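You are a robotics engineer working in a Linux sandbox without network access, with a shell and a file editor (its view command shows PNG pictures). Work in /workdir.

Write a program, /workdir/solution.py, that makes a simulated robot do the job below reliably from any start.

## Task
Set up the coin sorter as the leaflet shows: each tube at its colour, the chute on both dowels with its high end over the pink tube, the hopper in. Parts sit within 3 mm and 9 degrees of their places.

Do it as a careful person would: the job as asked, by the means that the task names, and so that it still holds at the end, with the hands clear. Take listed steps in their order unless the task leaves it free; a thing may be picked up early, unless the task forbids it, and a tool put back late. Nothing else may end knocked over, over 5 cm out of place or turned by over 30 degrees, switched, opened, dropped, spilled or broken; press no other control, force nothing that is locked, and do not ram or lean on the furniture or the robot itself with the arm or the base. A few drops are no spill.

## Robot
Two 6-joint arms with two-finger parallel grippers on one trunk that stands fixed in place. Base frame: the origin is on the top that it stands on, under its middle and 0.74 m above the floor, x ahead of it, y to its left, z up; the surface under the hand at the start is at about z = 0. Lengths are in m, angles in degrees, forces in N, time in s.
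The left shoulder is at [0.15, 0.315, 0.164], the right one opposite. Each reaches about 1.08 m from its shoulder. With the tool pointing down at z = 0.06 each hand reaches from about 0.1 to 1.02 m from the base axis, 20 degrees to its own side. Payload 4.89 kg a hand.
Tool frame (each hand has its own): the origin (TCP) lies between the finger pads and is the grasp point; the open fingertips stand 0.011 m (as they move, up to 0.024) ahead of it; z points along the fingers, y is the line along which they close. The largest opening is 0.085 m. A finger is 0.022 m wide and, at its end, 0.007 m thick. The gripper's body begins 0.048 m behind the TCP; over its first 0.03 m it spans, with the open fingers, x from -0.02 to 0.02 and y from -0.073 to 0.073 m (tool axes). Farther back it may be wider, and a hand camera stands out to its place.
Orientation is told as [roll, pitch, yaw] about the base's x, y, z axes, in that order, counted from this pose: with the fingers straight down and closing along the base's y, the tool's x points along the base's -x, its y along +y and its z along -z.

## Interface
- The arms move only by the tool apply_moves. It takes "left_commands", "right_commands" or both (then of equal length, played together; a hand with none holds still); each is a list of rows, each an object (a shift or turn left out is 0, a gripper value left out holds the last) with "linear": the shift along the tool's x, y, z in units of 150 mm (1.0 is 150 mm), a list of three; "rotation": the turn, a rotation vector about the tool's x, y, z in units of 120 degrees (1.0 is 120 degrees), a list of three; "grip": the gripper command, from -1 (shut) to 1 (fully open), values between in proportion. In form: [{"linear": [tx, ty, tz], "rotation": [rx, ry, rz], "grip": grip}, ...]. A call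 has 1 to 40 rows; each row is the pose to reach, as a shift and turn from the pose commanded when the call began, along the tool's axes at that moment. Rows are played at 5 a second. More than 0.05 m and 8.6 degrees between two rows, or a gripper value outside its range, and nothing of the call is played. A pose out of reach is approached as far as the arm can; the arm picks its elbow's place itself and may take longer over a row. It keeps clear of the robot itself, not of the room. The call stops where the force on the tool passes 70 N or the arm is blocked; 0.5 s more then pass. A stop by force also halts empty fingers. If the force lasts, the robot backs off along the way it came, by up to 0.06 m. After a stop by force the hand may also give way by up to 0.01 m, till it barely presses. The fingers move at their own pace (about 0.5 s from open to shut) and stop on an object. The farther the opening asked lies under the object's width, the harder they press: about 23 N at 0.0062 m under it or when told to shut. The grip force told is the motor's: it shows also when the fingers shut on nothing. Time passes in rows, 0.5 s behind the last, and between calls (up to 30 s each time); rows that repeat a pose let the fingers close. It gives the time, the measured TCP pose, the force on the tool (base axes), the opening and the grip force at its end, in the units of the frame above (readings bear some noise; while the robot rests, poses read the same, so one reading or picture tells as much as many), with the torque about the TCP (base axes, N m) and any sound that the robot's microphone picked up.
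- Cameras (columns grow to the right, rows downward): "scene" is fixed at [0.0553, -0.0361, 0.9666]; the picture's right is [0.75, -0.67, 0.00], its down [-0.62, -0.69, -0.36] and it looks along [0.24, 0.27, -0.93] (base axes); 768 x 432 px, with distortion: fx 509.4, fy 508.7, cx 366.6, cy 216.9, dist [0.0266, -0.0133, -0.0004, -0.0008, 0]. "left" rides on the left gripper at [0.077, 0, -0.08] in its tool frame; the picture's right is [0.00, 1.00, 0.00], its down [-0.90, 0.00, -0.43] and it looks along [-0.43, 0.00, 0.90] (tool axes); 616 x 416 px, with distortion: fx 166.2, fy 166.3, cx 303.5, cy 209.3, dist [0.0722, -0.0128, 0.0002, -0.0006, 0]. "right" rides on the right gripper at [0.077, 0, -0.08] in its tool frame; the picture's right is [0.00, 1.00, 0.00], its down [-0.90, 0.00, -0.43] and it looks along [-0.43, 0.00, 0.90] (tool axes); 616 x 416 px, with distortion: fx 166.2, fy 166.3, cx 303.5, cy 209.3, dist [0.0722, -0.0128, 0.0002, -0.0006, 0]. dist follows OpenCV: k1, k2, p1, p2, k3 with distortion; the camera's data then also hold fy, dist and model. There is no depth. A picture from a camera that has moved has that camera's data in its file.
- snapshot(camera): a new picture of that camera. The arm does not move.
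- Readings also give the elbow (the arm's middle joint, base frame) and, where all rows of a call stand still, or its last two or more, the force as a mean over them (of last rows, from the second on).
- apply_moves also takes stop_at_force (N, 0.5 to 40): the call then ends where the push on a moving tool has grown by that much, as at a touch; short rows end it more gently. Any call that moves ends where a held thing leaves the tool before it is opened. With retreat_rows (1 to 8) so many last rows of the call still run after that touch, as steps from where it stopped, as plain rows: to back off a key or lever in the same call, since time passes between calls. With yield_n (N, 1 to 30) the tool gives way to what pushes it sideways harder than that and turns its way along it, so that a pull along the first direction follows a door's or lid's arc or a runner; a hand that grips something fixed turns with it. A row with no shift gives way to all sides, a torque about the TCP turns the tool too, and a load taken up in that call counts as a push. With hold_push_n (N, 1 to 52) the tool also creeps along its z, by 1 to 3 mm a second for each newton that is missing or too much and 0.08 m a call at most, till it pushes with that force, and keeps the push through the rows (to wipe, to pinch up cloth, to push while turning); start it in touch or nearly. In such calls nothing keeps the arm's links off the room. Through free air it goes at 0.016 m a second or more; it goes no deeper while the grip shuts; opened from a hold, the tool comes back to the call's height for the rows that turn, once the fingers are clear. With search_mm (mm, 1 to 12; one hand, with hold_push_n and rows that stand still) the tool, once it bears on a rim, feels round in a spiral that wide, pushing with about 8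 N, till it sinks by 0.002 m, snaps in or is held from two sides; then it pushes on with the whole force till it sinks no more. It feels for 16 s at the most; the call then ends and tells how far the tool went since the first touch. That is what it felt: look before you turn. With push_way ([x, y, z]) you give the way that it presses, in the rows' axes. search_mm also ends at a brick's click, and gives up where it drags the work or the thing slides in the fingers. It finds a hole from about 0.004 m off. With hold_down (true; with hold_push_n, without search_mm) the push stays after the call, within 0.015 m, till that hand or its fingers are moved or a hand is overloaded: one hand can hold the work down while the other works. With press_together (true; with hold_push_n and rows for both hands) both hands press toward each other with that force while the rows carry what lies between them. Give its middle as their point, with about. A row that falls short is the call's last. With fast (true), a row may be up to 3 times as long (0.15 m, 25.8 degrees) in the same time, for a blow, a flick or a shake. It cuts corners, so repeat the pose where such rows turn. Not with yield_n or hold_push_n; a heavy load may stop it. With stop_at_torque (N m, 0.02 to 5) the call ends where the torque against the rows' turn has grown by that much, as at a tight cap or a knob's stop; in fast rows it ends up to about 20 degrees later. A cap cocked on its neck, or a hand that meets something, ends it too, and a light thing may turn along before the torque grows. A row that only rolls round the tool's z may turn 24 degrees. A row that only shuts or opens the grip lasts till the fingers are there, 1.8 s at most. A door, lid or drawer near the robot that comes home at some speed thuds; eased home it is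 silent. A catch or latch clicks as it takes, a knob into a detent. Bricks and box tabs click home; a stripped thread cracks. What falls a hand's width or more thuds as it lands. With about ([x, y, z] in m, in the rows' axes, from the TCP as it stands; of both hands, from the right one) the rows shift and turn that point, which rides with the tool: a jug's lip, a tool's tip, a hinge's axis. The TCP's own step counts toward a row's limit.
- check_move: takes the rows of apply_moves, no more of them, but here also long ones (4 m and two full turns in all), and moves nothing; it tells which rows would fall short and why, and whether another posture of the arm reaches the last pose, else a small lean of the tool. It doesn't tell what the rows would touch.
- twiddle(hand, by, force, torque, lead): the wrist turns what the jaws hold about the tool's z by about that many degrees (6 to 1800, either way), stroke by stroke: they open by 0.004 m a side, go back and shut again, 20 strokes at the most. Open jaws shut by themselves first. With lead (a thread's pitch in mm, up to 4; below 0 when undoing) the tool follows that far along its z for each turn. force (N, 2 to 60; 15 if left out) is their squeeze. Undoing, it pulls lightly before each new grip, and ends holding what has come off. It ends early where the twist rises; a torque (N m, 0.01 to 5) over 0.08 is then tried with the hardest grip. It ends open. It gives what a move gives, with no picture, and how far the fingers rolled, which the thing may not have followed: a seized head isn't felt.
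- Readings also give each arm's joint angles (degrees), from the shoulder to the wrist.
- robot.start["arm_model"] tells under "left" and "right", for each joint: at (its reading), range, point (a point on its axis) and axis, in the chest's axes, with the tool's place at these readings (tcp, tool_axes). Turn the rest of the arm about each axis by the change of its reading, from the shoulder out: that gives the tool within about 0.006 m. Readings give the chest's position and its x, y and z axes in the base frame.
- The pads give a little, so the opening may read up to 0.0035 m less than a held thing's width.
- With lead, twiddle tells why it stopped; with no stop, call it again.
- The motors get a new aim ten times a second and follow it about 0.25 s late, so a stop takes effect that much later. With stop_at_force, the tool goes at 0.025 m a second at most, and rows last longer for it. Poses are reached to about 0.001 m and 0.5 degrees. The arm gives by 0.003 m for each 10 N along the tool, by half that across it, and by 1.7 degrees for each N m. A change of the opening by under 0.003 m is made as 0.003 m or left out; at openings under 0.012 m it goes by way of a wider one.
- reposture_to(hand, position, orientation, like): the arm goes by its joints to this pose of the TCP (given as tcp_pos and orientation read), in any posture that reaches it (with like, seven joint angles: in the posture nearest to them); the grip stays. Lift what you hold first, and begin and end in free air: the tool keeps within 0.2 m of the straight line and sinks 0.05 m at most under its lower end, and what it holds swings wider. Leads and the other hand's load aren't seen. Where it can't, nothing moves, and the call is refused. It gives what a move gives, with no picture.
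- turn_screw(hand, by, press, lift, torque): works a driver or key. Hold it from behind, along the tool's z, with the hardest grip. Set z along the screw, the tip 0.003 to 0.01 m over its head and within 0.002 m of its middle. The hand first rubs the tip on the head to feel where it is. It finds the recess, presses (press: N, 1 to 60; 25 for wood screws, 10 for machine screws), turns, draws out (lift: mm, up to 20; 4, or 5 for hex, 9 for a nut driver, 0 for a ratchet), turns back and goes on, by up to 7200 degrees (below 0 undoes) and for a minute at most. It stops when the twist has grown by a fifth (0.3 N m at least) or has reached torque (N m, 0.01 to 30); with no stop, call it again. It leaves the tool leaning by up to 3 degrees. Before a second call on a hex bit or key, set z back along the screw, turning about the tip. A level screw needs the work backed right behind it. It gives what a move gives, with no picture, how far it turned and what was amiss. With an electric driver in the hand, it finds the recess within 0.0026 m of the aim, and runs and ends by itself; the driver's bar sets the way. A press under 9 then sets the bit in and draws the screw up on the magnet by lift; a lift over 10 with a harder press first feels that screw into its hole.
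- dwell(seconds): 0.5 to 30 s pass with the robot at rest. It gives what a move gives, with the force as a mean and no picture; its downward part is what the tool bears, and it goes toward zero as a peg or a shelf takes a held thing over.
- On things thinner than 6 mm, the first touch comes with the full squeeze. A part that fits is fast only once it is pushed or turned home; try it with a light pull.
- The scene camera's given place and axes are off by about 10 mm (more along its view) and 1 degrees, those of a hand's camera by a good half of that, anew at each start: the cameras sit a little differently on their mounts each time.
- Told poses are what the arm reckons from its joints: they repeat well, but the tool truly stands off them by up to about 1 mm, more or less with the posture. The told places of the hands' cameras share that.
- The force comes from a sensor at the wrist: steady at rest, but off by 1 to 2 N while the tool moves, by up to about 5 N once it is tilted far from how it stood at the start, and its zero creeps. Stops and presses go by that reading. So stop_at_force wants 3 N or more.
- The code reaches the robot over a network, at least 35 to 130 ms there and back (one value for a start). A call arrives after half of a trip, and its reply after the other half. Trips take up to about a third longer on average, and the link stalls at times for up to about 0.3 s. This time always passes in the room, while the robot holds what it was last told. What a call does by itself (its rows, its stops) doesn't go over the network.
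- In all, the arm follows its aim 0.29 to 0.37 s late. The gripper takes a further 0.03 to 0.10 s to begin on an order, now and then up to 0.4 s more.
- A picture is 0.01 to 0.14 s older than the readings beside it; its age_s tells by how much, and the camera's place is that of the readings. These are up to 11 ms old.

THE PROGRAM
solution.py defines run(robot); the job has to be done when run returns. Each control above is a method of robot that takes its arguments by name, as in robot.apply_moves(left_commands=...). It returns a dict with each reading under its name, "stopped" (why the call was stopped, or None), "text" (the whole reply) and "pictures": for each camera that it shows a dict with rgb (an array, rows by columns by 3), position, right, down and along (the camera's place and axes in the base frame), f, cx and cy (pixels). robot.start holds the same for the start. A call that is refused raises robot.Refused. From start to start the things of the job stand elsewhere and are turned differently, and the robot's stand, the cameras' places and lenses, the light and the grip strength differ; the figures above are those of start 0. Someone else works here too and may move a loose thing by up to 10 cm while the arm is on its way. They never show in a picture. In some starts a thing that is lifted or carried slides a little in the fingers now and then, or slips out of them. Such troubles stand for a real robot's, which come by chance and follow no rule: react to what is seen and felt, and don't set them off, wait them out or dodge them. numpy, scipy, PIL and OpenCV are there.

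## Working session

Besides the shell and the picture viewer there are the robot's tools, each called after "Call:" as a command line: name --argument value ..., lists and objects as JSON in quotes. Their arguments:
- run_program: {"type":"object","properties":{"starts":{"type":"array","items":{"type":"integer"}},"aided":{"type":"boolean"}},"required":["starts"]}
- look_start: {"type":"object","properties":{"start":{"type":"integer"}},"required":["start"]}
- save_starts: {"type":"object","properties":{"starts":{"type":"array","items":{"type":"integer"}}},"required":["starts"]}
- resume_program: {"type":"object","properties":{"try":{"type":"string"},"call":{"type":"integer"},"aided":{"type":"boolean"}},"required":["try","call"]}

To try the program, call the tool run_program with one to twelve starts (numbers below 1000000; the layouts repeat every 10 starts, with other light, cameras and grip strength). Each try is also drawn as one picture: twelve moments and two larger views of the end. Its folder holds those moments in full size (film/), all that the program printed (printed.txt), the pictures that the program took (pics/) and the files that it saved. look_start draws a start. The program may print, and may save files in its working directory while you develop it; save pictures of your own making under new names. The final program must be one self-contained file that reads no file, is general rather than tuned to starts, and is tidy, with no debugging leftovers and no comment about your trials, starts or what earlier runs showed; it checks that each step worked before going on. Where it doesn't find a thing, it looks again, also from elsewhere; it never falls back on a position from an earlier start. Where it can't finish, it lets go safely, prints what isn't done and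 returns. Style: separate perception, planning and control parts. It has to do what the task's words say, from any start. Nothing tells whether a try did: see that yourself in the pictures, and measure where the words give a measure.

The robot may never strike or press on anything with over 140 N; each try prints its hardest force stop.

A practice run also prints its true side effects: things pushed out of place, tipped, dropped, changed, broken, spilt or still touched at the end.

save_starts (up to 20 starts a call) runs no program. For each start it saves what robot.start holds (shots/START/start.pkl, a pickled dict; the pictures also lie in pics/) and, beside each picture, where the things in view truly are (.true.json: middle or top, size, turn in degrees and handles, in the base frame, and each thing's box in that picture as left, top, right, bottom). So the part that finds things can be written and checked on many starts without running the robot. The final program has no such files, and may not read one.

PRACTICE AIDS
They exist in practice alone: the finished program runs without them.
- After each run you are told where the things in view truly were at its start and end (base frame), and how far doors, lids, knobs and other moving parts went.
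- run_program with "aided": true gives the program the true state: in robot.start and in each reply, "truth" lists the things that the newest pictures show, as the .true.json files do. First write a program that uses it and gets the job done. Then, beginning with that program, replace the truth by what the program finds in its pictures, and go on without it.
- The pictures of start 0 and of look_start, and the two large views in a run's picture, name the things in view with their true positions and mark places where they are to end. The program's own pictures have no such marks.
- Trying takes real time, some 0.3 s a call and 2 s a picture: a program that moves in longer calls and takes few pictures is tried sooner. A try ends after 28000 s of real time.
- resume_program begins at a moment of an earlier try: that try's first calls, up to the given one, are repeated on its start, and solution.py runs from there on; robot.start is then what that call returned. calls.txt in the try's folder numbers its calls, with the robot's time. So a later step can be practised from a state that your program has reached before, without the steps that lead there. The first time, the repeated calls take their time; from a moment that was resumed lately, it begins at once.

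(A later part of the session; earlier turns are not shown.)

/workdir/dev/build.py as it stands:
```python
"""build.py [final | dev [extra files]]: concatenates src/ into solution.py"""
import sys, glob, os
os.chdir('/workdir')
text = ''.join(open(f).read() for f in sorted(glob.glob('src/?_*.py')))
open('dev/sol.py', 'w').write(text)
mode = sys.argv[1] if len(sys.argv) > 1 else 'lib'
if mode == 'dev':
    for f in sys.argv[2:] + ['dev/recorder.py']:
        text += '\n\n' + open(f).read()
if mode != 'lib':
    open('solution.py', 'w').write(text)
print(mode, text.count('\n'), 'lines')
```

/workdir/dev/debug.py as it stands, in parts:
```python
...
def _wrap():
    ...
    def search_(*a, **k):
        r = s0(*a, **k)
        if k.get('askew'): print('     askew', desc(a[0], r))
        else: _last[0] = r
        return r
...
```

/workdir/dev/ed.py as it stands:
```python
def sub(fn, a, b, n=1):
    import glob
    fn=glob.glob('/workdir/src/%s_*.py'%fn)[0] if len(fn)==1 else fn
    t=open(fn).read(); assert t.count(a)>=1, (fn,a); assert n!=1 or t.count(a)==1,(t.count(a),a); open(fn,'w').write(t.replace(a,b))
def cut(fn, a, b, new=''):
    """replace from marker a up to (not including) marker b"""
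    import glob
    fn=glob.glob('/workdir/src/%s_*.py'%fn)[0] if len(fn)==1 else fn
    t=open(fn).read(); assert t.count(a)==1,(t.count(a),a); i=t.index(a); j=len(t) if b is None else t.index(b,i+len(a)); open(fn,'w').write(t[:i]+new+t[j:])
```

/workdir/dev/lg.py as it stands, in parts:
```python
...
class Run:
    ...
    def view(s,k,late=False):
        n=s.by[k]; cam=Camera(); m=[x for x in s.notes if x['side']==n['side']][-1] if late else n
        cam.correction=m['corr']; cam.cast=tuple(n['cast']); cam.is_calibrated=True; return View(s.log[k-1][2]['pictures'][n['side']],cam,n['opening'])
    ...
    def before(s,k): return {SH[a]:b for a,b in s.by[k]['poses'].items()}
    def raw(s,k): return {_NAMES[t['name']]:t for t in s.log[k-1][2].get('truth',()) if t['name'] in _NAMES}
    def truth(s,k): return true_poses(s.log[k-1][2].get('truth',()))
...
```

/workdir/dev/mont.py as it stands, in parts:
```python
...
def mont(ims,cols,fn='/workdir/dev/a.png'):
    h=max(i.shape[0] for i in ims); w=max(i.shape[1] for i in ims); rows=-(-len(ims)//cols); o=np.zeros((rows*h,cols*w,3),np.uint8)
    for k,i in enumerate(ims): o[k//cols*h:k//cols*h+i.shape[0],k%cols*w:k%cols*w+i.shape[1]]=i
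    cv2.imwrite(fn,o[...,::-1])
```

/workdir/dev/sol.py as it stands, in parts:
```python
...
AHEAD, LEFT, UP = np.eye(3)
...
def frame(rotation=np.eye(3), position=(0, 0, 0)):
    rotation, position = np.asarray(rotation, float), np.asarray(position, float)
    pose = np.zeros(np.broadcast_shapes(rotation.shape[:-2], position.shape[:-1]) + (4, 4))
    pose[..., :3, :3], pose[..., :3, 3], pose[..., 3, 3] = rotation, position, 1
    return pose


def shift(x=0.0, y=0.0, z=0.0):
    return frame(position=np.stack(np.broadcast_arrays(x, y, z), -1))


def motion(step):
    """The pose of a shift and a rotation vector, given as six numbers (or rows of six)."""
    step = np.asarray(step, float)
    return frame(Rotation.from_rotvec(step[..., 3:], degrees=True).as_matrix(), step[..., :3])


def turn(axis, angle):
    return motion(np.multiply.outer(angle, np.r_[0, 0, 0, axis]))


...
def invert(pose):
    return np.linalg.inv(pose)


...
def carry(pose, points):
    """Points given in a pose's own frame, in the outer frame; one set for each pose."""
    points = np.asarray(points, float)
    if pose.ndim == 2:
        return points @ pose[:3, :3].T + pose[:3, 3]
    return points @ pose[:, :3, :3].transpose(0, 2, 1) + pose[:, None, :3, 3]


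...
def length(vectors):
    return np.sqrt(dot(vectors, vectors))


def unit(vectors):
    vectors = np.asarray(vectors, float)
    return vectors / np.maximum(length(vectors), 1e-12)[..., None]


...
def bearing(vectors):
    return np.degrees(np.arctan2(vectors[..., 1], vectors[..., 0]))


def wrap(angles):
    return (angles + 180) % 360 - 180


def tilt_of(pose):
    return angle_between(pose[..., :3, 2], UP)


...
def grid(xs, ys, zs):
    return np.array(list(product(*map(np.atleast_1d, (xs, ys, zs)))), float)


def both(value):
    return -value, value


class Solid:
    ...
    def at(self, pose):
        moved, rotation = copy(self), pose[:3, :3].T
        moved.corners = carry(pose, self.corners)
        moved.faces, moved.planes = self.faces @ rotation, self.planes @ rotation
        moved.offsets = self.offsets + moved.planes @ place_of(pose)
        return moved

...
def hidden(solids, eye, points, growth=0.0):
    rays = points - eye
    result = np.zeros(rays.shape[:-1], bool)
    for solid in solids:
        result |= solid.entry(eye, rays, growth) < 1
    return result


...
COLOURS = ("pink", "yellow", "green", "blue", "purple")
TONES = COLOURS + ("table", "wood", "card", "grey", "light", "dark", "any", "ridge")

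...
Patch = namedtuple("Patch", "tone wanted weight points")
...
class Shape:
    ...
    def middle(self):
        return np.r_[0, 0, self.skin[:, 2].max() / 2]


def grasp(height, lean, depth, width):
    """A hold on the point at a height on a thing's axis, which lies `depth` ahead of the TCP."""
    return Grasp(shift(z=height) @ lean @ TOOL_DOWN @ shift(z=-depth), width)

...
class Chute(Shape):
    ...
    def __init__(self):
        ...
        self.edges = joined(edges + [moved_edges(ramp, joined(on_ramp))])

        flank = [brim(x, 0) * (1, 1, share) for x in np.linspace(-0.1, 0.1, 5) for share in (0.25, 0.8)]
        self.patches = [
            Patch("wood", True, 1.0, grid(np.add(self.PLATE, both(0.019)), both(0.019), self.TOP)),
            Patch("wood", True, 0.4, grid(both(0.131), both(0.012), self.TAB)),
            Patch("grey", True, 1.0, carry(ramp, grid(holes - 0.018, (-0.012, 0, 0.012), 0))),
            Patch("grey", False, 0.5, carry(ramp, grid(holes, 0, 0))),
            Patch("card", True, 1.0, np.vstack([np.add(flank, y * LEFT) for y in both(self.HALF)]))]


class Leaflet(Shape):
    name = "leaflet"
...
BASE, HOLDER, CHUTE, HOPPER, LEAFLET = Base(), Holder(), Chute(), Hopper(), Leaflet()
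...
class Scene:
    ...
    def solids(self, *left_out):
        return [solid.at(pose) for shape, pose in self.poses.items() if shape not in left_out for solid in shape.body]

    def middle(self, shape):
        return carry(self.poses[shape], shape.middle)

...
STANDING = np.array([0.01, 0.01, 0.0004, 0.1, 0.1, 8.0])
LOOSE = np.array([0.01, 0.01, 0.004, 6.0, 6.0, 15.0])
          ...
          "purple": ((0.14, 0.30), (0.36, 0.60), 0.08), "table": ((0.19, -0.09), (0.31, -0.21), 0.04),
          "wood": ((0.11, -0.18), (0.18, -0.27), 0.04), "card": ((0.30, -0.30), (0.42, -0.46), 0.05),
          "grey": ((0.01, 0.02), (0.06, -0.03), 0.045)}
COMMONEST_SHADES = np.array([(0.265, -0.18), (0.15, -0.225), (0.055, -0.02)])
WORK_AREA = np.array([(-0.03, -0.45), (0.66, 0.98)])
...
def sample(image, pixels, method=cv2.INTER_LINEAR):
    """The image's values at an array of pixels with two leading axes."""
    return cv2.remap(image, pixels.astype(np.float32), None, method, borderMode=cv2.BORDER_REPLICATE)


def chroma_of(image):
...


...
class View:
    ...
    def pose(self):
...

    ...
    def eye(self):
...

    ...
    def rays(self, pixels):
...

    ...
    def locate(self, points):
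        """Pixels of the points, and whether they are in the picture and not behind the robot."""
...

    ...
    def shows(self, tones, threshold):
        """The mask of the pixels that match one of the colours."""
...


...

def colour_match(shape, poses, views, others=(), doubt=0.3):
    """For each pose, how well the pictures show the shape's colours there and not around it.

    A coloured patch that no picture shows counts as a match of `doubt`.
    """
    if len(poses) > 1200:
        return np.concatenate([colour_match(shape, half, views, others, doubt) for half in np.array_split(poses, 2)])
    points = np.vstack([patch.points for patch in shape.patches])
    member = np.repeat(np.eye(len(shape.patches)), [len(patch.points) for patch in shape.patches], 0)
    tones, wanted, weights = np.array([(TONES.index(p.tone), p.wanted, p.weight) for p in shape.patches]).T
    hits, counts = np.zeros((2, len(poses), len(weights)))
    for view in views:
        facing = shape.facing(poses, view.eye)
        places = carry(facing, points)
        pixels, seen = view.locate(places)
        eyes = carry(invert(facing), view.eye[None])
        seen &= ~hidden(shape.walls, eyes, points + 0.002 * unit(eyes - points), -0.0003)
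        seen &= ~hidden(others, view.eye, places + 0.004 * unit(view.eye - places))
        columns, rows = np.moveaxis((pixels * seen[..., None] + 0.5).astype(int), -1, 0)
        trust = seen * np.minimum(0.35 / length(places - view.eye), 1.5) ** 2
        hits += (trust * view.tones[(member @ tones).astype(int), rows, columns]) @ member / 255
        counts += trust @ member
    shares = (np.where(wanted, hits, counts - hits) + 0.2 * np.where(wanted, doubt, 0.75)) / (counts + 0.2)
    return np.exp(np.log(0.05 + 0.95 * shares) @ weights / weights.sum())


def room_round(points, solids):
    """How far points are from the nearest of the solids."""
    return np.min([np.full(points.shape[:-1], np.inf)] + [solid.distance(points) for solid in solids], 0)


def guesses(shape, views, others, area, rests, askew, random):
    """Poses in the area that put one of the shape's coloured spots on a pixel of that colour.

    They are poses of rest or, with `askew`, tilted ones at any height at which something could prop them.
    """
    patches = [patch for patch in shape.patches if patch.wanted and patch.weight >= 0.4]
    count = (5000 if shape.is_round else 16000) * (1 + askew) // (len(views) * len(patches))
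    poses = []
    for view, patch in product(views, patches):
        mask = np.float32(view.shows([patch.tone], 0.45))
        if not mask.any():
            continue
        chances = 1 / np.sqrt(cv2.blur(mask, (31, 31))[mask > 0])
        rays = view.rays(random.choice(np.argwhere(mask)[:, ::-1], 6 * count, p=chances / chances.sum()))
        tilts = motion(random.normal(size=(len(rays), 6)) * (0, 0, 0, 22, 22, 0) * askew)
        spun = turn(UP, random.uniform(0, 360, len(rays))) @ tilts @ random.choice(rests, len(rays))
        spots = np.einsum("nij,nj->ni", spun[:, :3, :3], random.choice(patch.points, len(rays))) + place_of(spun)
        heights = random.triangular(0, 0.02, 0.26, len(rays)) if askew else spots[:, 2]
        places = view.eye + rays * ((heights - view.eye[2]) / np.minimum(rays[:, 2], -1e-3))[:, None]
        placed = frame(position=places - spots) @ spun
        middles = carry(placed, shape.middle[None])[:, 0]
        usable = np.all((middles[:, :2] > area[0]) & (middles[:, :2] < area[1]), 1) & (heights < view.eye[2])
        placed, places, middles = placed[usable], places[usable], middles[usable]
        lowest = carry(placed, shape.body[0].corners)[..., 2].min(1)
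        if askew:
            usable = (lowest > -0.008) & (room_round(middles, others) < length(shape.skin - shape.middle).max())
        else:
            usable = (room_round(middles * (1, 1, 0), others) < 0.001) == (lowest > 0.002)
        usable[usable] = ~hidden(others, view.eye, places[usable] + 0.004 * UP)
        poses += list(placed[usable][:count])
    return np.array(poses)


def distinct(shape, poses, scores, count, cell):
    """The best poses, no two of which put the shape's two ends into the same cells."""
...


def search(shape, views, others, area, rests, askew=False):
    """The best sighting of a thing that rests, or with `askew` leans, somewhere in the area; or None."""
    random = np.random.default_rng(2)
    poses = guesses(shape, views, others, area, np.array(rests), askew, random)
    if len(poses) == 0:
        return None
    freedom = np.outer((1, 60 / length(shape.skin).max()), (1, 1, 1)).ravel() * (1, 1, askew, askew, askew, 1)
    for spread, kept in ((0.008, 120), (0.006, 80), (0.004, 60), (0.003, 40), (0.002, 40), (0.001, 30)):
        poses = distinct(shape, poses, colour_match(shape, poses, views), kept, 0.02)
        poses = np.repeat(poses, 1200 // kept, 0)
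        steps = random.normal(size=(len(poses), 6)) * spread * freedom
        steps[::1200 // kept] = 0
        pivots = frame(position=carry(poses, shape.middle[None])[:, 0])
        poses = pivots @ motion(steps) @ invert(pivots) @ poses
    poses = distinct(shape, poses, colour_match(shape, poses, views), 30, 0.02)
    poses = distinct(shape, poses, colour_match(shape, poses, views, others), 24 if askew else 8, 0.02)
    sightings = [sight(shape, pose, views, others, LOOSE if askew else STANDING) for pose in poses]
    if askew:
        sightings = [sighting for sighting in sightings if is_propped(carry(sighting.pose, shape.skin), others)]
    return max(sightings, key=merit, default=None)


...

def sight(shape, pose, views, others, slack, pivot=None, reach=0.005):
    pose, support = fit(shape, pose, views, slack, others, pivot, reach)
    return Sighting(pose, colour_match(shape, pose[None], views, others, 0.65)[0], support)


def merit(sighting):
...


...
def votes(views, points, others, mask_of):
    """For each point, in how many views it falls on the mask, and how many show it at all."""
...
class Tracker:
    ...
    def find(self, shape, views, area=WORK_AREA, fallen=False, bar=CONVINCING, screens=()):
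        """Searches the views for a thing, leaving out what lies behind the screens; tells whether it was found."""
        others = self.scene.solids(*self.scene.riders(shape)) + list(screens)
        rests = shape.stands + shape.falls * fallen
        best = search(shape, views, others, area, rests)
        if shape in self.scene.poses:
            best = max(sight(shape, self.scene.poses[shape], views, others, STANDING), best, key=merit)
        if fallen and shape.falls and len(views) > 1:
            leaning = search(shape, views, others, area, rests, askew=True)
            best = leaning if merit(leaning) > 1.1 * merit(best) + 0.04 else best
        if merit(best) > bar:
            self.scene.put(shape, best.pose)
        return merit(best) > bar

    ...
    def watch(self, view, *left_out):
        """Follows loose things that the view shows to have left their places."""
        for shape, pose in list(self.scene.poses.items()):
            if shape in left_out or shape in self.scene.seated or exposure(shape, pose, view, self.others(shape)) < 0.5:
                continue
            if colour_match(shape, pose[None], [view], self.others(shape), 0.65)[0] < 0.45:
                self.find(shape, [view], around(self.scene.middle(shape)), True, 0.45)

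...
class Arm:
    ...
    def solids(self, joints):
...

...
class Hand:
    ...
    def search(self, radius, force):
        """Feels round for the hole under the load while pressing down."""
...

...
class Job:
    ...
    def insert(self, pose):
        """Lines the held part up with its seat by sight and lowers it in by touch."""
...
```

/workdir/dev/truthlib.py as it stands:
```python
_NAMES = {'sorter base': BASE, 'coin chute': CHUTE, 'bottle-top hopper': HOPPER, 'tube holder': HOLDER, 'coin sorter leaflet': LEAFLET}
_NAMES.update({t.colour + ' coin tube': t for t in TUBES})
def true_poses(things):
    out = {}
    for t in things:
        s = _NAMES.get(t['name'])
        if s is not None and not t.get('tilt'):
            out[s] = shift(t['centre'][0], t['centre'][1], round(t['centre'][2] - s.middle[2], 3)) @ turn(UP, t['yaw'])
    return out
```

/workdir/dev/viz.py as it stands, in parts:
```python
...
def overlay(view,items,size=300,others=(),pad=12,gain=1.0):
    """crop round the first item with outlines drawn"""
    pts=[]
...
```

View /workdir/dev/a.png

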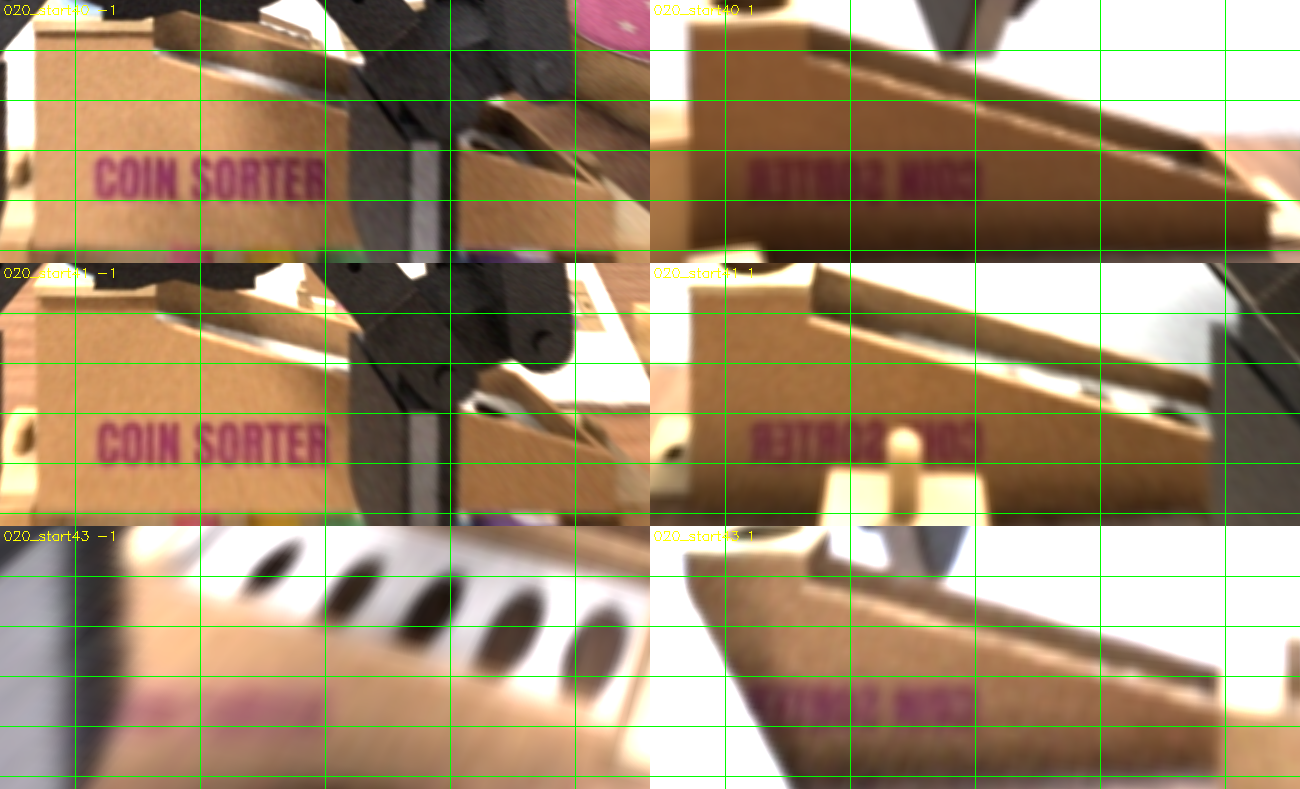

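```bash
cd /workdir; cat > /tmp/e1.py <<'EOF'
import sys; sys.path.insert(0,'/workdir/dev')
from ed import *
sub('b','"card", "grey", "light"','"card", "grey", "print", "light"')
sub('c','''          "grey": ((0.01, 0.02), (0.06, -0.03), 0.045)}''','''          "grey": ((0.01, 0.02), (0.06, -0.03), 0.045), "print": ((0.50, -0.14), (0.68, 0.16), 0.07)}''')
sub('b','''            Patch("card", True, 1.0, np.vstack([np.add(flank, y * LEFT) for y in both(self.HALF)]))]
''','''            Patch("card", True, 1.0, np.vstack([np.add(flank, y * LEFT) for y in both(self.HALF)]))]
        self.patches += [Patch("print", True, 0.4, grid(xs, both(self.HALF - 0.001), 0.0285))
                         for xs in np.split(np.linspace(-0.085, -0.005, 8), 2)]
''')
sub('c','''        poses += list(placed[usable][:count])
''','''        agreeing = votes(views, places[usable], others, lambda other: other.shows([patch.tone], 0.3))[0]
        poses += list(placed[usable][np.argsort(-agreeing * askew, kind="stable")[:count]])
''')
EOF
python /tmp/e1.py; python dev/build.py; cd dev; cat > t33.py <<'EOF'
from lg import *
import time
cases=[('021_start51',[338,341]),('021_start51',[341,355]),('021_start53',[269,272]),('021_start53',[269,272,275]),('021_start53',[301,304,307]),('021_start53',[377,380]),('021_start53',[389,392]),('021_start53',[395,398,402])]
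r=Run('021_start51'); hi=[k for k in sorted(r.by) if k>355 and r.log[k-1][2]['pictures'][r.by[k]['side']]['position'][2]>0.36 and CHUTE in r.raw(k)]
cases+=[('021_start51',hi[i:i+3]) for i in range(0,len(hi)-3) if len({tuple(r.raw(k)[CHUTE]['centre']) for k in hi[i:i+3]})==1][::2][:6]
runs={n:Run(n) for n in ('021_start51','021_start53')}
for name,ks in cases[int(sys.argv[1])::2]:
    r=runs[name]; V=[r.view(k,True) for k in ks]; t=r.raw(ks[-1])[CHUTE]; P=r.before(ks[0]); P.pop(CHUTE,None)
    others=[s.at(p) for sh,p in P.items() for s in sh.body]; out=''
    for askew in (False,True):
        t0=time.time(); s=search(CHUTE,V,others,WORK_AREA,CHUTE.stands+CHUTE.falls,askew)
        out+=' | none' if s is None else ' | c%.2f s%.2f m%.2f err %4.0f %4.0f %4.0f yaw %4.0f tilt %3.0f %.0fs'%(s.colour,s.support,merit(s),*(1e3*(carry(s.pose,CHUTE.middle)-t['centre'])),wrap(bearing(s.pose[:,0])-t['yaw']),tilt_of(s.pose),time.time()-t0)
    print(name[-2:],ks[-1],len(ks),'tilt',t['tilt'],out,flush=True)
EOF
cat > run2 <<'EOF'
#!/bin/sh
export OMP_NUM_THREADS=1 OPENBLAS_NUM_THREADS=1
f=$1; shift
python $f 0 "$@" > /tmp/o0 2>&1 & python $f 1 "$@" > /tmp/o1 2>&1; wait; cat /tmp/o0 /tmp/o1 | sort
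EOF
chmod +x run2; ./run2 t33.py
```

```text
lib 1895 lines
51 341 2 tilt 34  | c0.61 s0.11 m0.25 err  -18  -28  -47 yaw -180 tilt   0 4s | c0.81 s0.59 m0.72 err   -0    0    1 yaw    0 tilt  34 7s
51 355 2 tilt 23  | c0.67 s0.19 m0.33 err   12   12  -51 yaw    3 tilt   0 4s | c0.70 s0.18 m0.34 err  -22  -15  -45 yaw -173 tilt  13 7s
51 392 3 tilt 23  | c0.54 s0.12 m0.23 err  -17  -30  -51 yaw  162 tilt   0 5s | c0.60 s0.22 m0.31 err    4    2   -7 yaw   -0 tilt  14 9s
51 398 3 tilt 23  | c0.49 s0.13 m0.21 err   19  -18  -51 yaw   -8 tilt   0 5s | c0.76 s0.36 m0.51 err    0   -0   -1 yaw    2 tilt  23 9s
51 407 3 tilt 23  | c0.55 s0.10 m0.22 err  -29  -17  -51 yaw    4 tilt   0 6s | c0.73 s0.17 m0.34 err  283 -268   73 yaw   -4 tilt 103 10s
51 414 3 tilt 23  | c0.64 s0.16 m0.29 err  -25   -8  -51 yaw -160 tilt   0 5s | c0.82 s0.47 m0.63 err   -1   -1    1 yaw   -0 tilt  23 10s
51 421 3 tilt 23  | c0.53 s0.07 m0.20 err  -28   34  -74 yaw  -68 tilt  90 5s | c0.74 s0.57 m0.64 err   -0   -1    1 yaw    0 tilt  23 9s
51 447 3 tilt 41  | c0.71 s0.12 m0.30 err -142  257  -69 yaw    3 tilt  90 5s | c0.64 s0.12 m0.27 err   33  110   38 yaw  -93 tilt  17 9s
53 272 2 tilt 94  | c0.71 s0.06 m0.26 err  -29 -629  -52 yaw -165 tilt  90 4s | c0.65 s0.14 m0.28 err  158 -194   70 yaw   17 tilt  21 7s
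53 275 3 tilt 94  | c0.51 s0.09 m0.20 err   19  -29  -52 yaw  -62 tilt  90 6s | c0.72 s0.17 m0.34 err  164 -187  133 yaw   30 tilt 102 10s
53 307 3 tilt 94  | c0.58 s0.22 m0.30 err  -10   -3  -47 yaw    5 tilt  90 6s | none
53 380 2 tilt 89  | c0.67 s0.07 m0.25 err   77 -280   23 yaw   43 tilt   0 4s | c0.67 s0.04 m0.23 err  -23 -213  105 yaw -122 tilt  44 7s
53 392 2 tilt 89  | c0.75 s0.09 m0.29 err -330  -21   -0 yaw   99 tilt  90 4s | c0.75 s0.19 m0.37 err -204  -86   93 yaw  156 tilt  33 6s
53 402 3 tilt 89  | c0.60 s0.42 m0.43 err   -1    0   -0 yaw   -1 tilt  90 5s | c0.77 s0.14 m0.34 err  128   -2  144 yaw  114 tilt  95 9s
```

```bash
cd /workdir; cat > /tmp/e1.py <<'EOF'
import sys; sys.path.insert(0,'/workdir/dev')
from ed import *
cut('c','def colour_match(','def room_round(','''def colour_match(shape, poses, views, others=(), doubt=0.3):
    """For each pose, how well the pictures show the shape's colours there and not around it.

    A coloured patch counts as a match of `doubt` where no picture covers it, and of NEUTRAL where the thing itself hides it.
    """
    if len(poses) > 1200:
        return np.concatenate([colour_match(shape, half, views, others, doubt) for half in np.array_split(poses, 2)])
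    points = np.vstack([patch.points for patch in shape.patches])
    member = np.repeat(np.eye(len(shape.patches)), [len(patch.points) for patch in shape.patches], 0)
    tones, wanted, weights = np.array([(TONES.index(p.tone), p.wanted, p.weight) for p in shape.patches]).T
    hits, counts, covered = np.zeros((3, len(poses), len(weights)))
    for view in views:
        facing = shape.facing(poses, view.eye)
        places = carry(facing, points)
        pixels, seen = view.locate(places)
        seen &= ~hidden(others, view.eye, places + 0.004 * unit(view.eye - places))
        covered = np.maximum(covered, seen @ member / member.sum(0))
        eyes = carry(invert(facing), view.eye[None])
        seen &= ~hidden(shape.walls, eyes, points + 0.002 * unit(eyes - points), -0.0003)
        columns, rows = np.moveaxis((pixels * seen[..., None] + 0.5).astype(int), -1, 0)
        trust = seen * np.minimum(0.35 / length(places - view.eye), 1.5) ** 2
        hits += (trust * view.tones[(member @ tones).astype(int), rows, columns]) @ member / 255
        counts += trust @ member
    priors = np.where(wanted, doubt + (NEUTRAL - doubt) * covered * bool(shape.walls), 0.75)
    shares = (np.where(wanted, hits, counts - hits) + 0.2 * priors) / (counts + 0.2)
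    return np.exp(np.log(0.05 + 0.95 * shares) @ weights / weights.sum())


''')
sub('c','COMMONEST_SHADES = np','NEUTRAL = 0.65\nCOMMONEST_SHADES = np')
sub('c','views, others, 0.65)[0], support)','views, others, NEUTRAL)[0], support)')
sub('c','self.others(shape), 0.65)[0] < 0.45','self.others(shape), NEUTRAL)[0] < 0.45')
EOF
python /tmp/e1.py; python dev/build.py; cd dev; ./run2 t33.py; cat > t34.py <<'EOF'
from lg import *
r=Run('021_start53'); ims=[]
for ks,z in (([377,380],0),([389,392],0),([395,398,402],0)):
    V=[r.view(k,True) for k in ks]; t=r.raw(ks[-1])[CHUTE]; P=r.before(ks[0]); P.pop(CHUTE,None); others=[s.at(p) for sh,p in P.items() for s in sh.body]
    S=[sight(CHUTE,shift(*t['centre'])@turn(UP,t['yaw'])@turn(AHEAD,a)@shift(*-CHUTE.middle),V,others,STANDING) for a in (90,-90)]; s=max(S,key=merit)
    full=CHUTE.patches; out=[]
    for p in full: CHUTE.patches=[p]; out.append('%s %.2f'%(p.tone,colour_match(CHUTE,s.pose[None],V,others)[0]))
    CHUTE.patches=full; print(ks,'c%.2f s%.2f'%s[1:],out)
    ims+=[overlay(v,[(CHUTE,s.pose)],400,others,gain=1.3) for v in V[-2:]]
mont(ims,3)
EOF
python t34.py
```

```text
lib 1898 lines
51 341 2 tilt 34  | c0.54 s0.15 m0.24 err   12   -8  -47 yaw    4 tilt   0 4s | c0.71 s0.21 m0.36 err  228 -363   39 yaw  -89 tilt  95 6s
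51 355 2 tilt 23  | c0.67 s0.03 m0.22 err -250 -468  -74 yaw   17 tilt  90 4s | none
51 392 3 tilt 23  | c0.57 s0.12 m0.24 err  -17  -19  -51 yaw  169 tilt   0 5s | none
51 398 3 tilt 23  | c0.66 s0.15 m0.30 err -122 -613  -74 yaw   52 tilt  90 5s | c0.73 s0.15 m0.33 err  206 -181  124 yaw  -85 tilt  52 9s
51 407 3 tilt 23  | c0.54 s0.12 m0.23 err  -29   -9  -51 yaw -163 tilt   0 6s | c0.65 s0.19 m0.32 err   90 -271   42 yaw -102 tilt 140 9s
51 414 3 tilt 23  | c0.64 s0.15 m0.29 err  -25   -8  -51 yaw -160 tilt   0 5s | none
51 421 3 tilt 23  | c0.53 s0.10 m0.21 err  -22   53  -74 yaw -111 tilt  90 5s | c0.72 s0.57 m0.63 err   -0   -1    1 yaw    0 tilt  23 9s
51 447 3 tilt 41  | c0.65 s0.17 m0.31 err -129  266  -69 yaw   -8 tilt  90 5s | c0.52 s0.08 m0.20 err   40  139  -25 yaw -103 tilt 119 9s
53 272 2 tilt 94  | c0.57 s0.12 m0.24 err    8   -5  -52 yaw    2 tilt  90 4s | c0.75 s0.24 m0.40 err  130   75   50 yaw   58 tilt 119 6s
53 275 3 tilt 94  | c0.56 s0.12 m0.23 err    7   -5  -52 yaw    2 tilt  90 6s | none
53 307 3 tilt 94  | c0.58 s0.21 m0.30 err  -10   -3  -47 yaw    5 tilt  90 5s | c0.64 s0.23 m0.34 err  195 -191  155 yaw  -12 tilt  98 9s
53 380 2 tilt 89  | c0.56 s0.10 m0.22 err   10   51   23 yaw  -84 tilt   0 4s | c0.63 s0.04 m0.22 err   59 -259   40 yaw  -99 tilt 101 7s
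53 392 2 tilt 89  | c0.55 s0.22 m0.29 err   -0    0    0 yaw   -3 tilt  90 4s | none
53 402 3 tilt 89  | c0.60 s0.42 m0.43 err   -1    0   -0 yaw   -1 tilt  90 5s | c0.77 s0.08 m0.29 err   77 -210   45 yaw -166 tilt 119 9s
[377, 380] c0.57 s0.43 ['wood 0.67', 'wood 0.58', 'grey 0.65', 'grey 0.76', 'card 0.58', 'print 0.33', 'print 0.28']
[389, 392] c0.55 s0.47 ['wood 0.74', 'wood 0.59', 'grey 0.67', 'grey 0.76', 'card 0.63', 'print 0.25', 'print 0.17']
[395, 398, 402] c0.60 s0.42 ['wood 0.83', 'wood 0.62', 'grey 0.67', 'grey 0.76', 'card 0.70', 'print 0.22', 'print 0.29']
```

View /workdir/dev/a.png

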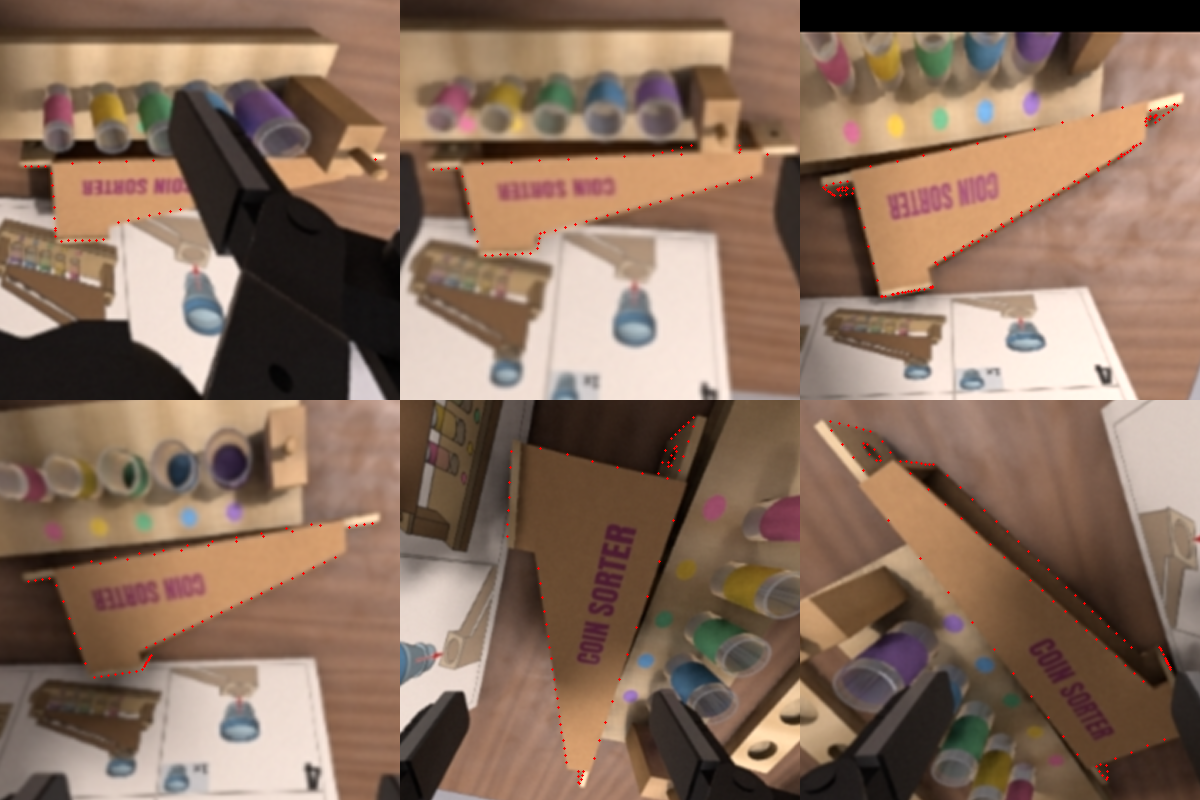

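```bash
cd /workdir/dev; cat > t35.py <<'EOF'
from lg import *
def show(tag,V,pose,others):
    for nm,pts in (('print',np.vstack([p.points for p in CHUTE.patches[5:]])),('card',CHUTE.patches[4].points)):
        acc=[]
        for v in V:
            P=carry(pose,pts); pix,seen=v.locate(P); eye=carry(invert(pose),v.eye)
            seen&=~hidden(CHUTE.walls,eye,pts+0.002*unit(eye-pts),-0.0003)&~hidden(others,v.eye,P+0.004*unit(v.eye-P))
            c=sample(v.image,pix[None])[0][seen]; acc+=list(np.c_[chroma_of(c)-np.float32(v.camera.cast),c.mean(1)])
        if len(acc)>3: print(tag,nm,len(acc),np.percentile(acc,[10,30,50,70,90],axis=0).round(2).tolist())
r=Run('021_start53')
for ks in ([377,380],[389,392],[395,398,402]):
    V=[r.view(k,True) for k in ks]; t=r.raw(ks[-1])[CHUTE]; P=r.before(ks[0]); P.pop(CHUTE,None); others=[s.at(p) for sh,p in P.items() for s in sh.body]
    S=[sight(CHUTE,shift(*t['centre'])@turn(UP,t['yaw'])@turn(AHEAD,a)@shift(*-CHUTE.middle),V,others,STANDING) for a in (90,-90)]; s=max(S,key=merit)
    show(str(ks[-1]),V,s.pose,others)
for name in ('020_start40','020_start47','021_start58','020_start43'):
    r=Run(name); ks=[k for k in sorted(r.by) if k<100 and CHUTE in r.truth(k)]
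    P=r.truth(ks[-1]); pose=P.pop(CHUTE); others=[s.at(p) for sh,p in P.items() for s in sh.body]
    show(name,[r.view(k,True) for k in ks],pose,others)
EOF
python t35.py
```

```text
380 print 15 [[0.43, 0.02, 86.57], [0.47, 0.07, 92.58], [0.5, 0.11, 96.02], [0.53, 0.13, 101.21], [0.6, 0.2, 105.36]]
380 card 14 [[0.25, -0.3, 116.16], [0.25, -0.3, 118.62], [0.26, -0.29, 121.56], [0.26, -0.29, 123.94], [0.29, -0.21, 128.02]]
392 print 16 [[0.4, -0.01, 68.24], [0.44, 0.05, 81.4], [0.47, 0.12, 94.77], [0.52, 0.17, 104.53], [0.6, 0.23, 109.97]]
392 card 20 [[0.25, -0.32, 89.83], [0.25, -0.3, 114.35], [0.25, -0.3, 123.21], [0.26, -0.29, 126.56], [0.28, -0.28, 133.25]]
402 print 24 [[0.38, -0.09, 38.66], [0.43, -0.02, 41.25], [0.54, 0.1, 42.8], [0.67, 0.28, 51.05], [0.75, 0.41, 57.45]]
402 card 29 [[0.25, -0.34, 52.51], [0.26, -0.33, 58.0], [0.27, -0.31, 60.38], [0.28, -0.3, 97.73], [0.29, -0.28, 125.44]]
020_start40 print 104 [[0.49, -0.11, 31.45], [0.55, -0.04, 33.94], [0.62, 0.03, 36.49], [0.69, 0.08, 39.18], [0.79, 0.23, 45.89]]
020_start40 card 167 [[0.25, -0.45, 33.37], [0.35, -0.42, 38.27], [0.37, -0.39, 45.24], [0.38, -0.33, 53.67], [0.4, -0.23, 104.28]]
020_start47 print 72 [[0.44, -0.14, 59.29], [0.48, -0.09, 62.08], [0.51, -0.05, 64.37], [0.53, 0.01, 66.96], [0.58, 0.07, 69.85]]
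020_start47 card 151 [[0.19, -0.37, 67.3], [0.27, -0.34, 73.22], [0.3, -0.3, 80.61], [0.32, -0.23, 86.97], [0.34, -0.13, 93.69]]
021_start58 print 89 [[0.46, -0.17, 40.54], [0.52, -0.09, 44.33], [0.57, -0.02, 47.45], [0.65, 0.05, 51.37], [0.75, 0.19, 66.93]]
021_start58 card 181 [[0.23, -0.43, 42.75], [0.33, -0.4, 50.46], [0.35, -0.38, 58.68], [0.37, -0.3, 73.44], [0.39, -0.21, 119.98]]
020_start43 print 72 [[0.43, -0.12, 41.12], [0.48, -0.05, 44.75], [0.53, 0.02, 49.28], [0.6, 0.08, 53.24], [0.71, 0.21, 59.51]]
020_start43 card 143 [[0.25, -0.42, 41.35], [0.34, -0.38, 49.07], [0.36, -0.36, 55.14], [0.38, -0.32, 66.41], [0.41, -0.21, 81.12]]
```

```bash
cd /workdir; cat > /tmp/e1.py <<'EOF'
import sys; sys.path.insert(0,'/workdir/dev')
from ed import *
sub('c','"print": ((0.50, -0.14), (0.68, 0.16), 0.07)','"print": ((0.48, 0.02), (0.68, 0.14), 0.1)')
sub('c','"card": ((0.30, -0.30), (0.42, -0.46), 0.05)','"card": ((0.26, -0.30), (0.42, -0.46), 0.05)')
sub('c','doubt + (NEUTRAL - doubt) * covered * bool(shape.walls)','doubt + SELF * (NEUTRAL - doubt) * covered * bool(shape.walls)')
sub('c','NEUTRAL = 0.65\n','NEUTRAL = 0.65\nimport os; SELF=float(os.environ.get("SELF",0))\n')
EOF
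python /tmp/e1.py; python dev/build.py; cd dev; for s in 0 0.5; do echo SELF $s; SELF=$s ./run2 t33.py; done
```

```text
lib 1899 lines
SELF 0
51 341 2 tilt 34  | c0.55 s0.15 m0.25 err   14   -6  -47 yaw    4 tilt   0 4s | c0.89 s0.56 m0.77 err   -0    0    1 yaw   -0 tilt  34 8s
51 355 2 tilt 23  | c0.68 s0.20 m0.34 err   12   13  -51 yaw    4 tilt   0 5s | c0.69 s0.28 m0.40 err    4    4  -16 yaw    3 tilt  15 8s
51 392 3 tilt 23  | c0.59 s0.13 m0.25 err  -20  -25  -51 yaw  166 tilt   0 5s | c0.73 s0.17 m0.34 err  281 -276  175 yaw  -69 tilt  46 9s
51 398 3 tilt 23  | c0.52 s0.12 m0.22 err   24  -15  -51 yaw   -8 tilt   0 5s | c0.55 s0.10 m0.22 err    4   -0   -2 yaw  -15 tilt   7 9s
51 407 3 tilt 23  | c0.57 s0.11 m0.24 err  -10  -12  -51 yaw  179 tilt   0 5s | c0.69 s0.13 m0.29 err  157 -371   63 yaw  147 tilt  69 10s
51 414 3 tilt 23  | c0.65 s0.17 m0.31 err  -25   -8  -51 yaw -160 tilt   0 6s | c0.84 s0.54 m0.71 err   -1   -1    1 yaw   -0 tilt  23 11s
51 421 3 tilt 23  | c0.54 s0.07 m0.20 err   28   45  -74 yaw -107 tilt  90 6s | c0.74 s0.40 m0.52 err    1   -3    4 yaw    1 tilt  22 11s
51 447 3 tilt 41  | c0.72 s0.11 m0.29 err -125  269  -69 yaw   -4 tilt  90 6s | c0.74 s0.24 m0.40 err   23   91   71 yaw  -75 tilt  32 11s
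53 272 2 tilt 94  | c0.63 s0.09 m0.25 err   23  -99  -52 yaw  173 tilt  90 4s | c0.75 s0.32 m0.46 err   -5    8    7 yaw   -1 tilt  84 8s
53 275 3 tilt 94  | c0.60 s0.09 m0.23 err   28  -91  -52 yaw  179 tilt  90 6s | c0.69 s0.20 m0.34 err   16  -12   14 yaw   -4 tilt  57 10s
53 307 3 tilt 94  | c0.67 s0.21 m0.35 err  -10   -3  -47 yaw    5 tilt  90 6s | c0.78 s0.35 m0.51 err   -4    4   -4 yaw    1 tilt  93 10s
53 380 2 tilt 89  | c0.60 s0.09 m0.23 err   11   10   23 yaw   10 tilt   0 5s | c0.71 s0.04 m0.24 err  -26 -221  103 yaw -134 tilt  38 8s
53 392 2 tilt 89  | c0.72 s0.48 m0.56 err   -1   -0   -0 yaw   -0 tilt  90 4s | c0.73 s0.53 m0.61 err   -1   -0   -1 yaw   -0 tilt  92 7s
53 402 3 tilt 89  | c0.74 s0.22 m0.39 err   -3   -1    0 yaw   -2 tilt  90 6s | c0.80 s0.12 m0.33 err  122   -1  159 yaw  116 tilt  97 10s
SELF 0.5
51 341 2 tilt 34  | c0.54 s0.15 m0.24 err   12   -8  -47 yaw    4 tilt   0 5s | c0.89 s0.53 m0.73 err    0    0   -0 yaw    0 tilt  34 8s
51 355 2 tilt 23  | c0.68 s0.21 m0.35 err   12   12  -51 yaw    4 tilt   0 5s | c0.69 s0.29 m0.40 err    4    5  -17 yaw    3 tilt  14 8s
51 392 3 tilt 23  | c0.59 s0.13 m0.26 err  -20  -25  -51 yaw  166 tilt   0 5s | c0.66 s0.20 m0.33 err  119 -277   61 yaw -129 tilt  79 10s
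51 398 3 tilt 23  | c0.54 s0.13 m0.23 err   23  -15  -51 yaw   -9 tilt   0 5s | c0.69 s0.07 m0.25 err  160  -91   19 yaw  -87 tilt 119 10s
51 407 3 tilt 23  | c0.57 s0.10 m0.23 err  -28   -8  -51 yaw -163 tilt   0 6s | c0.68 s0.09 m0.26 err  217 -401   24 yaw -178 tilt  85 10s
51 414 3 tilt 23  | c0.65 s0.17 m0.31 err  -25   -8  -51 yaw -160 tilt   0 6s | c0.84 s0.54 m0.71 err   -1   -1    1 yaw   -0 tilt  23 11s
51 421 3 tilt 23  | c0.55 s0.08 m0.21 err  -27   35  -74 yaw  -69 tilt  90 6s | c0.69 s0.25 m0.37 err    2   -4   -8 yaw    9 tilt  43 10s
51 447 3 tilt 41  | c0.61 s0.18 m0.30 err -138  266  -69 yaw   -8 tilt  90 6s | c0.68 s0.22 m0.36 err   18   90   70 yaw  -74 tilt  31 10s
53 272 2 tilt 94  | c0.66 s0.16 m0.30 err   12    8  -52 yaw   -3 tilt  90 5s | c0.72 s0.35 m0.47 err    8   -3   -4 yaw   -2 tilt  87 8s
53 275 3 tilt 94  | c0.63 s0.10 m0.25 err   56  -93  -52 yaw  174 tilt  90 7s | c0.73 s0.29 m0.43 err    6    2   -8 yaw   -1 tilt  84 11s
53 307 3 tilt 94  | c0.66 s0.20 m0.33 err   -3   -2  -47 yaw   -0 tilt  90 6s | c0.81 s0.30 m0.49 err   -4    5   -3 yaw    1 tilt  93 11s
53 380 2 tilt 89  | c0.55 s0.14 m0.24 err   14   18   23 yaw    1 tilt   0 4s | c0.69 s0.06 m0.25 err  -35 -223  122 yaw -139 tilt  33 7s
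53 392 2 tilt 89  | c0.72 s0.48 m0.56 err   -1   -0   -0 yaw   -1 tilt  90 4s | c0.73 s0.35 m0.47 err   -3    2   15 yaw    1 tilt  87 7s
53 402 3 tilt 89  | c0.74 s0.22 m0.39 err   -3   -1    0 yaw   -2 tilt  90 6s | c0.76 s0.09 m0.30 err   34 -200   68 yaw -157 tilt  22 11s
```

```bash
cd /workdir; cat > /tmp/e1.py <<'EOF'
import sys; sys.path.insert(0,'/workdir/dev')
from ed import *
sub('c','''def guesses(shape, views, others, area, rests, askew, random):''','''def guesses(shape, views, others, area, rests, props, random):''')
sub('c','''    They are poses of rest or, with `askew`, tilted ones at any height at which something could prop them.
    """
''','''    They are poses of rest or, if props are given, tilted ones at any height at which those could hold them up.
    """
    askew = bool(props)
''')
sub('c','''(lowest > -0.008) & (room_round(middles, others) < length(shape.skin - shape.middle).max())''',
 '''(lowest > -0.008) & (room_round(middles, props) < 0.7 * shape.radius_round + 0.01)''')
sub('c','''        rays = view.rays(random.choice(np.argwhere(mask)[:, ::-1], 6 * count, p=chances / chances.sum()))''',
'''        rays = view.rays(random.choice(np.argwhere(mask)[:, ::-1], (6 + 12 * askew) * count, p=chances / chances.sum()))''')
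cut('c','def search(shape','def sight(','''def scattered(shape, poses, count, spreads, random):
    """Each pose, followed by random neighbours of it that make up the count."""
    poses = np.repeat(poses, count, 0)
    steps = random.normal(size=(len(poses), 6)) * spreads
    steps[::count] = 0
    pivots = frame(position=carry(poses, shape.middle[None])[:, 0])
    return pivots @ motion(steps) @ invert(pivots) @ poses


def search(shape, views, others, area, rests, props=()):
    """The best sighting of a thing that rests somewhere in the area or, if props are given, leans on those; or None."""
    random, askew = np.random.default_rng(2), bool(props)
    poses = guesses(shape, views, others, area, np.array(rests), props, random)
    if len(poses) == 0:
        return None
    freedom = np.outer((1, 60 / length(shape.skin).max()), (1, 1, 1)).ravel() * (1, 1, askew, askew, askew, 1)
    freedom[3:5] *= 2
    for spread, kept in ((0.008, 120), (0.006, 80), (0.004, 60), (0.003, 40), (0.002, 40), (0.001, 30)):
        poses = distinct(shape, poses, colour_match(shape, poses, views), kept, 0.02)
        poses = scattered(shape, poses, 1200 // kept, spread * freedom, random)
    poses = distinct(shape, poses, colour_match(shape, poses, views), 30, 0.02)
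    poses = distinct(shape, poses, colour_match(shape, poses, views, others), 20 if askew else 8, 0.02)
    if not askew:
        return max((sight(shape, pose, views, others, STANDING) for pose in poses), key=merit)
    for kept in (4, 2, 1):
        sightings = [sight(shape, pose, views, others, LOOSE) for pose in poses]
        sightings = sorted(sightings, key=merit, reverse=True)[:kept]
        poses = scattered(shape, np.array([sighting.pose for sighting in sightings]), 16 // kept, 0.005 * freedom, random)
    skin = carry(sightings[0].pose, shape.skin)
    return sightings[0] if skin[:, 2].min() > -0.004 and room_round(skin, others).min() < 0.004 else None


''')
sub('c','search(shape, views, others, area, rests, askew=True)','search(shape, views, others, area, rests, self.scene.solids(shape, LEAFLET))')
sub('b','''        return np.r_[0, 0, self.skin[:, 2].max() / 2]
''','''        return np.r_[0, 0, self.skin[:, 2].max() / 2]

    @cached_property
    def radius_round(self):
        return length(self.skin - self.middle).max()
''')
sub('/workdir/dev/t33.py','CHUTE.stands+CHUTE.falls,askew)','CHUTE.stands+CHUTE.falls,[s.at(p) for sh,p in P.items() for s in sh.body if sh is not LEAFLET]*askew)')
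sub('/workdir/dev/debug.py',"if k.get('askew'):","if len(a) > 5:")
EOF
python /tmp/e1.py; python dev/build.py; cd dev; for s in 0 0.5; do echo SELF $s; SELF=$s ./run2 t33.py | cut -d'|' -f1,3; done
```

```text
lib 1910 lines
SELF 0
51 341 2 tilt 34  | c0.88 s0.59 m0.79 err   -0    0    1 yaw    0 tilt  34 12s
51 355 2 tilt 23  | c0.65 s0.34 m0.42 err   -1   -0    1 yaw   -0 tilt  23 12s
51 392 3 tilt 23  | c0.82 s0.51 m0.66 err   -0   -0    0 yaw   -0 tilt  23 13s
51 398 3 tilt 23  | c0.84 s0.51 m0.68 err   -1   -0   -0 yaw   -0 tilt  23 14s
51 407 3 tilt 23  | c0.85 s0.55 m0.73 err   -1   -0   -0 yaw   -0 tilt  23 16s
51 414 3 tilt 23  | c0.84 s0.54 m0.71 err   -1   -1    1 yaw   -0 tilt  23 16s
51 421 3 tilt 23  | c0.79 s0.58 m0.70 err   -0   -1    1 yaw    0 tilt  23 15s
51 447 3 tilt 41  | c0.64 s0.34 m0.41 err   32   94   84 yaw  -76 tilt  40 14s
53 272 2 tilt 94  | c0.68 s0.25 m0.38 err   19   -4   -4 yaw   -7 tilt  65 11s
53 275 3 tilt 94  | none
53 307 3 tilt 94  | c0.72 s0.42 m0.52 err   -1    1   -1 yaw    0 tilt  94 13s
53 380 2 tilt 89  | c0.78 s0.15 m0.35 err    4 -167  133 yaw   71 tilt  48 11s
53 392 2 tilt 89  | none
53 402 3 tilt 89  | c0.64 s0.47 m0.49 err   -1    0    1 yaw   -1 tilt  89 14s
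SELF 0.5
51 341 2 tilt 34  | c0.88 s0.59 m0.79 err   -0    0    1 yaw    0 tilt  34 12s
51 355 2 tilt 23  | none
51 392 3 tilt 23  | c0.82 s0.51 m0.66 err   -0   -0    0 yaw   -0 tilt  23 15s
51 398 3 tilt 23  | c0.84 s0.51 m0.68 err   -1   -0   -0 yaw   -0 tilt  23 16s
51 407 3 tilt 23  | c0.85 s0.55 m0.73 err   -1   -0   -0 yaw   -0 tilt  23 18s
51 414 3 tilt 23  | c0.84 s0.54 m0.71 err   -1   -1    1 yaw   -0 tilt  23 16s
51 421 3 tilt 23  | c0.79 s0.58 m0.70 err   -0   -1    1 yaw    0 tilt  23 15s
51 447 3 tilt 41  | c0.63 s0.35 m0.41 err   33   94   84 yaw  -76 tilt  41 15s
53 272 2 tilt 94  | none
53 275 3 tilt 94  | none
53 307 3 tilt 94  | c0.72 s0.43 m0.52 err   -1    2   -1 yaw    0 tilt  94 14s
53 380 2 tilt 89  | c0.72 s0.26 m0.40 err   -9    0   35 yaw    6 tilt  42 12s
53 392 2 tilt 89  | none
53 402 3 tilt 89  | c0.64 s0.47 m0.49 err   -1    0    1 yaw   -1 tilt  89 16s
```

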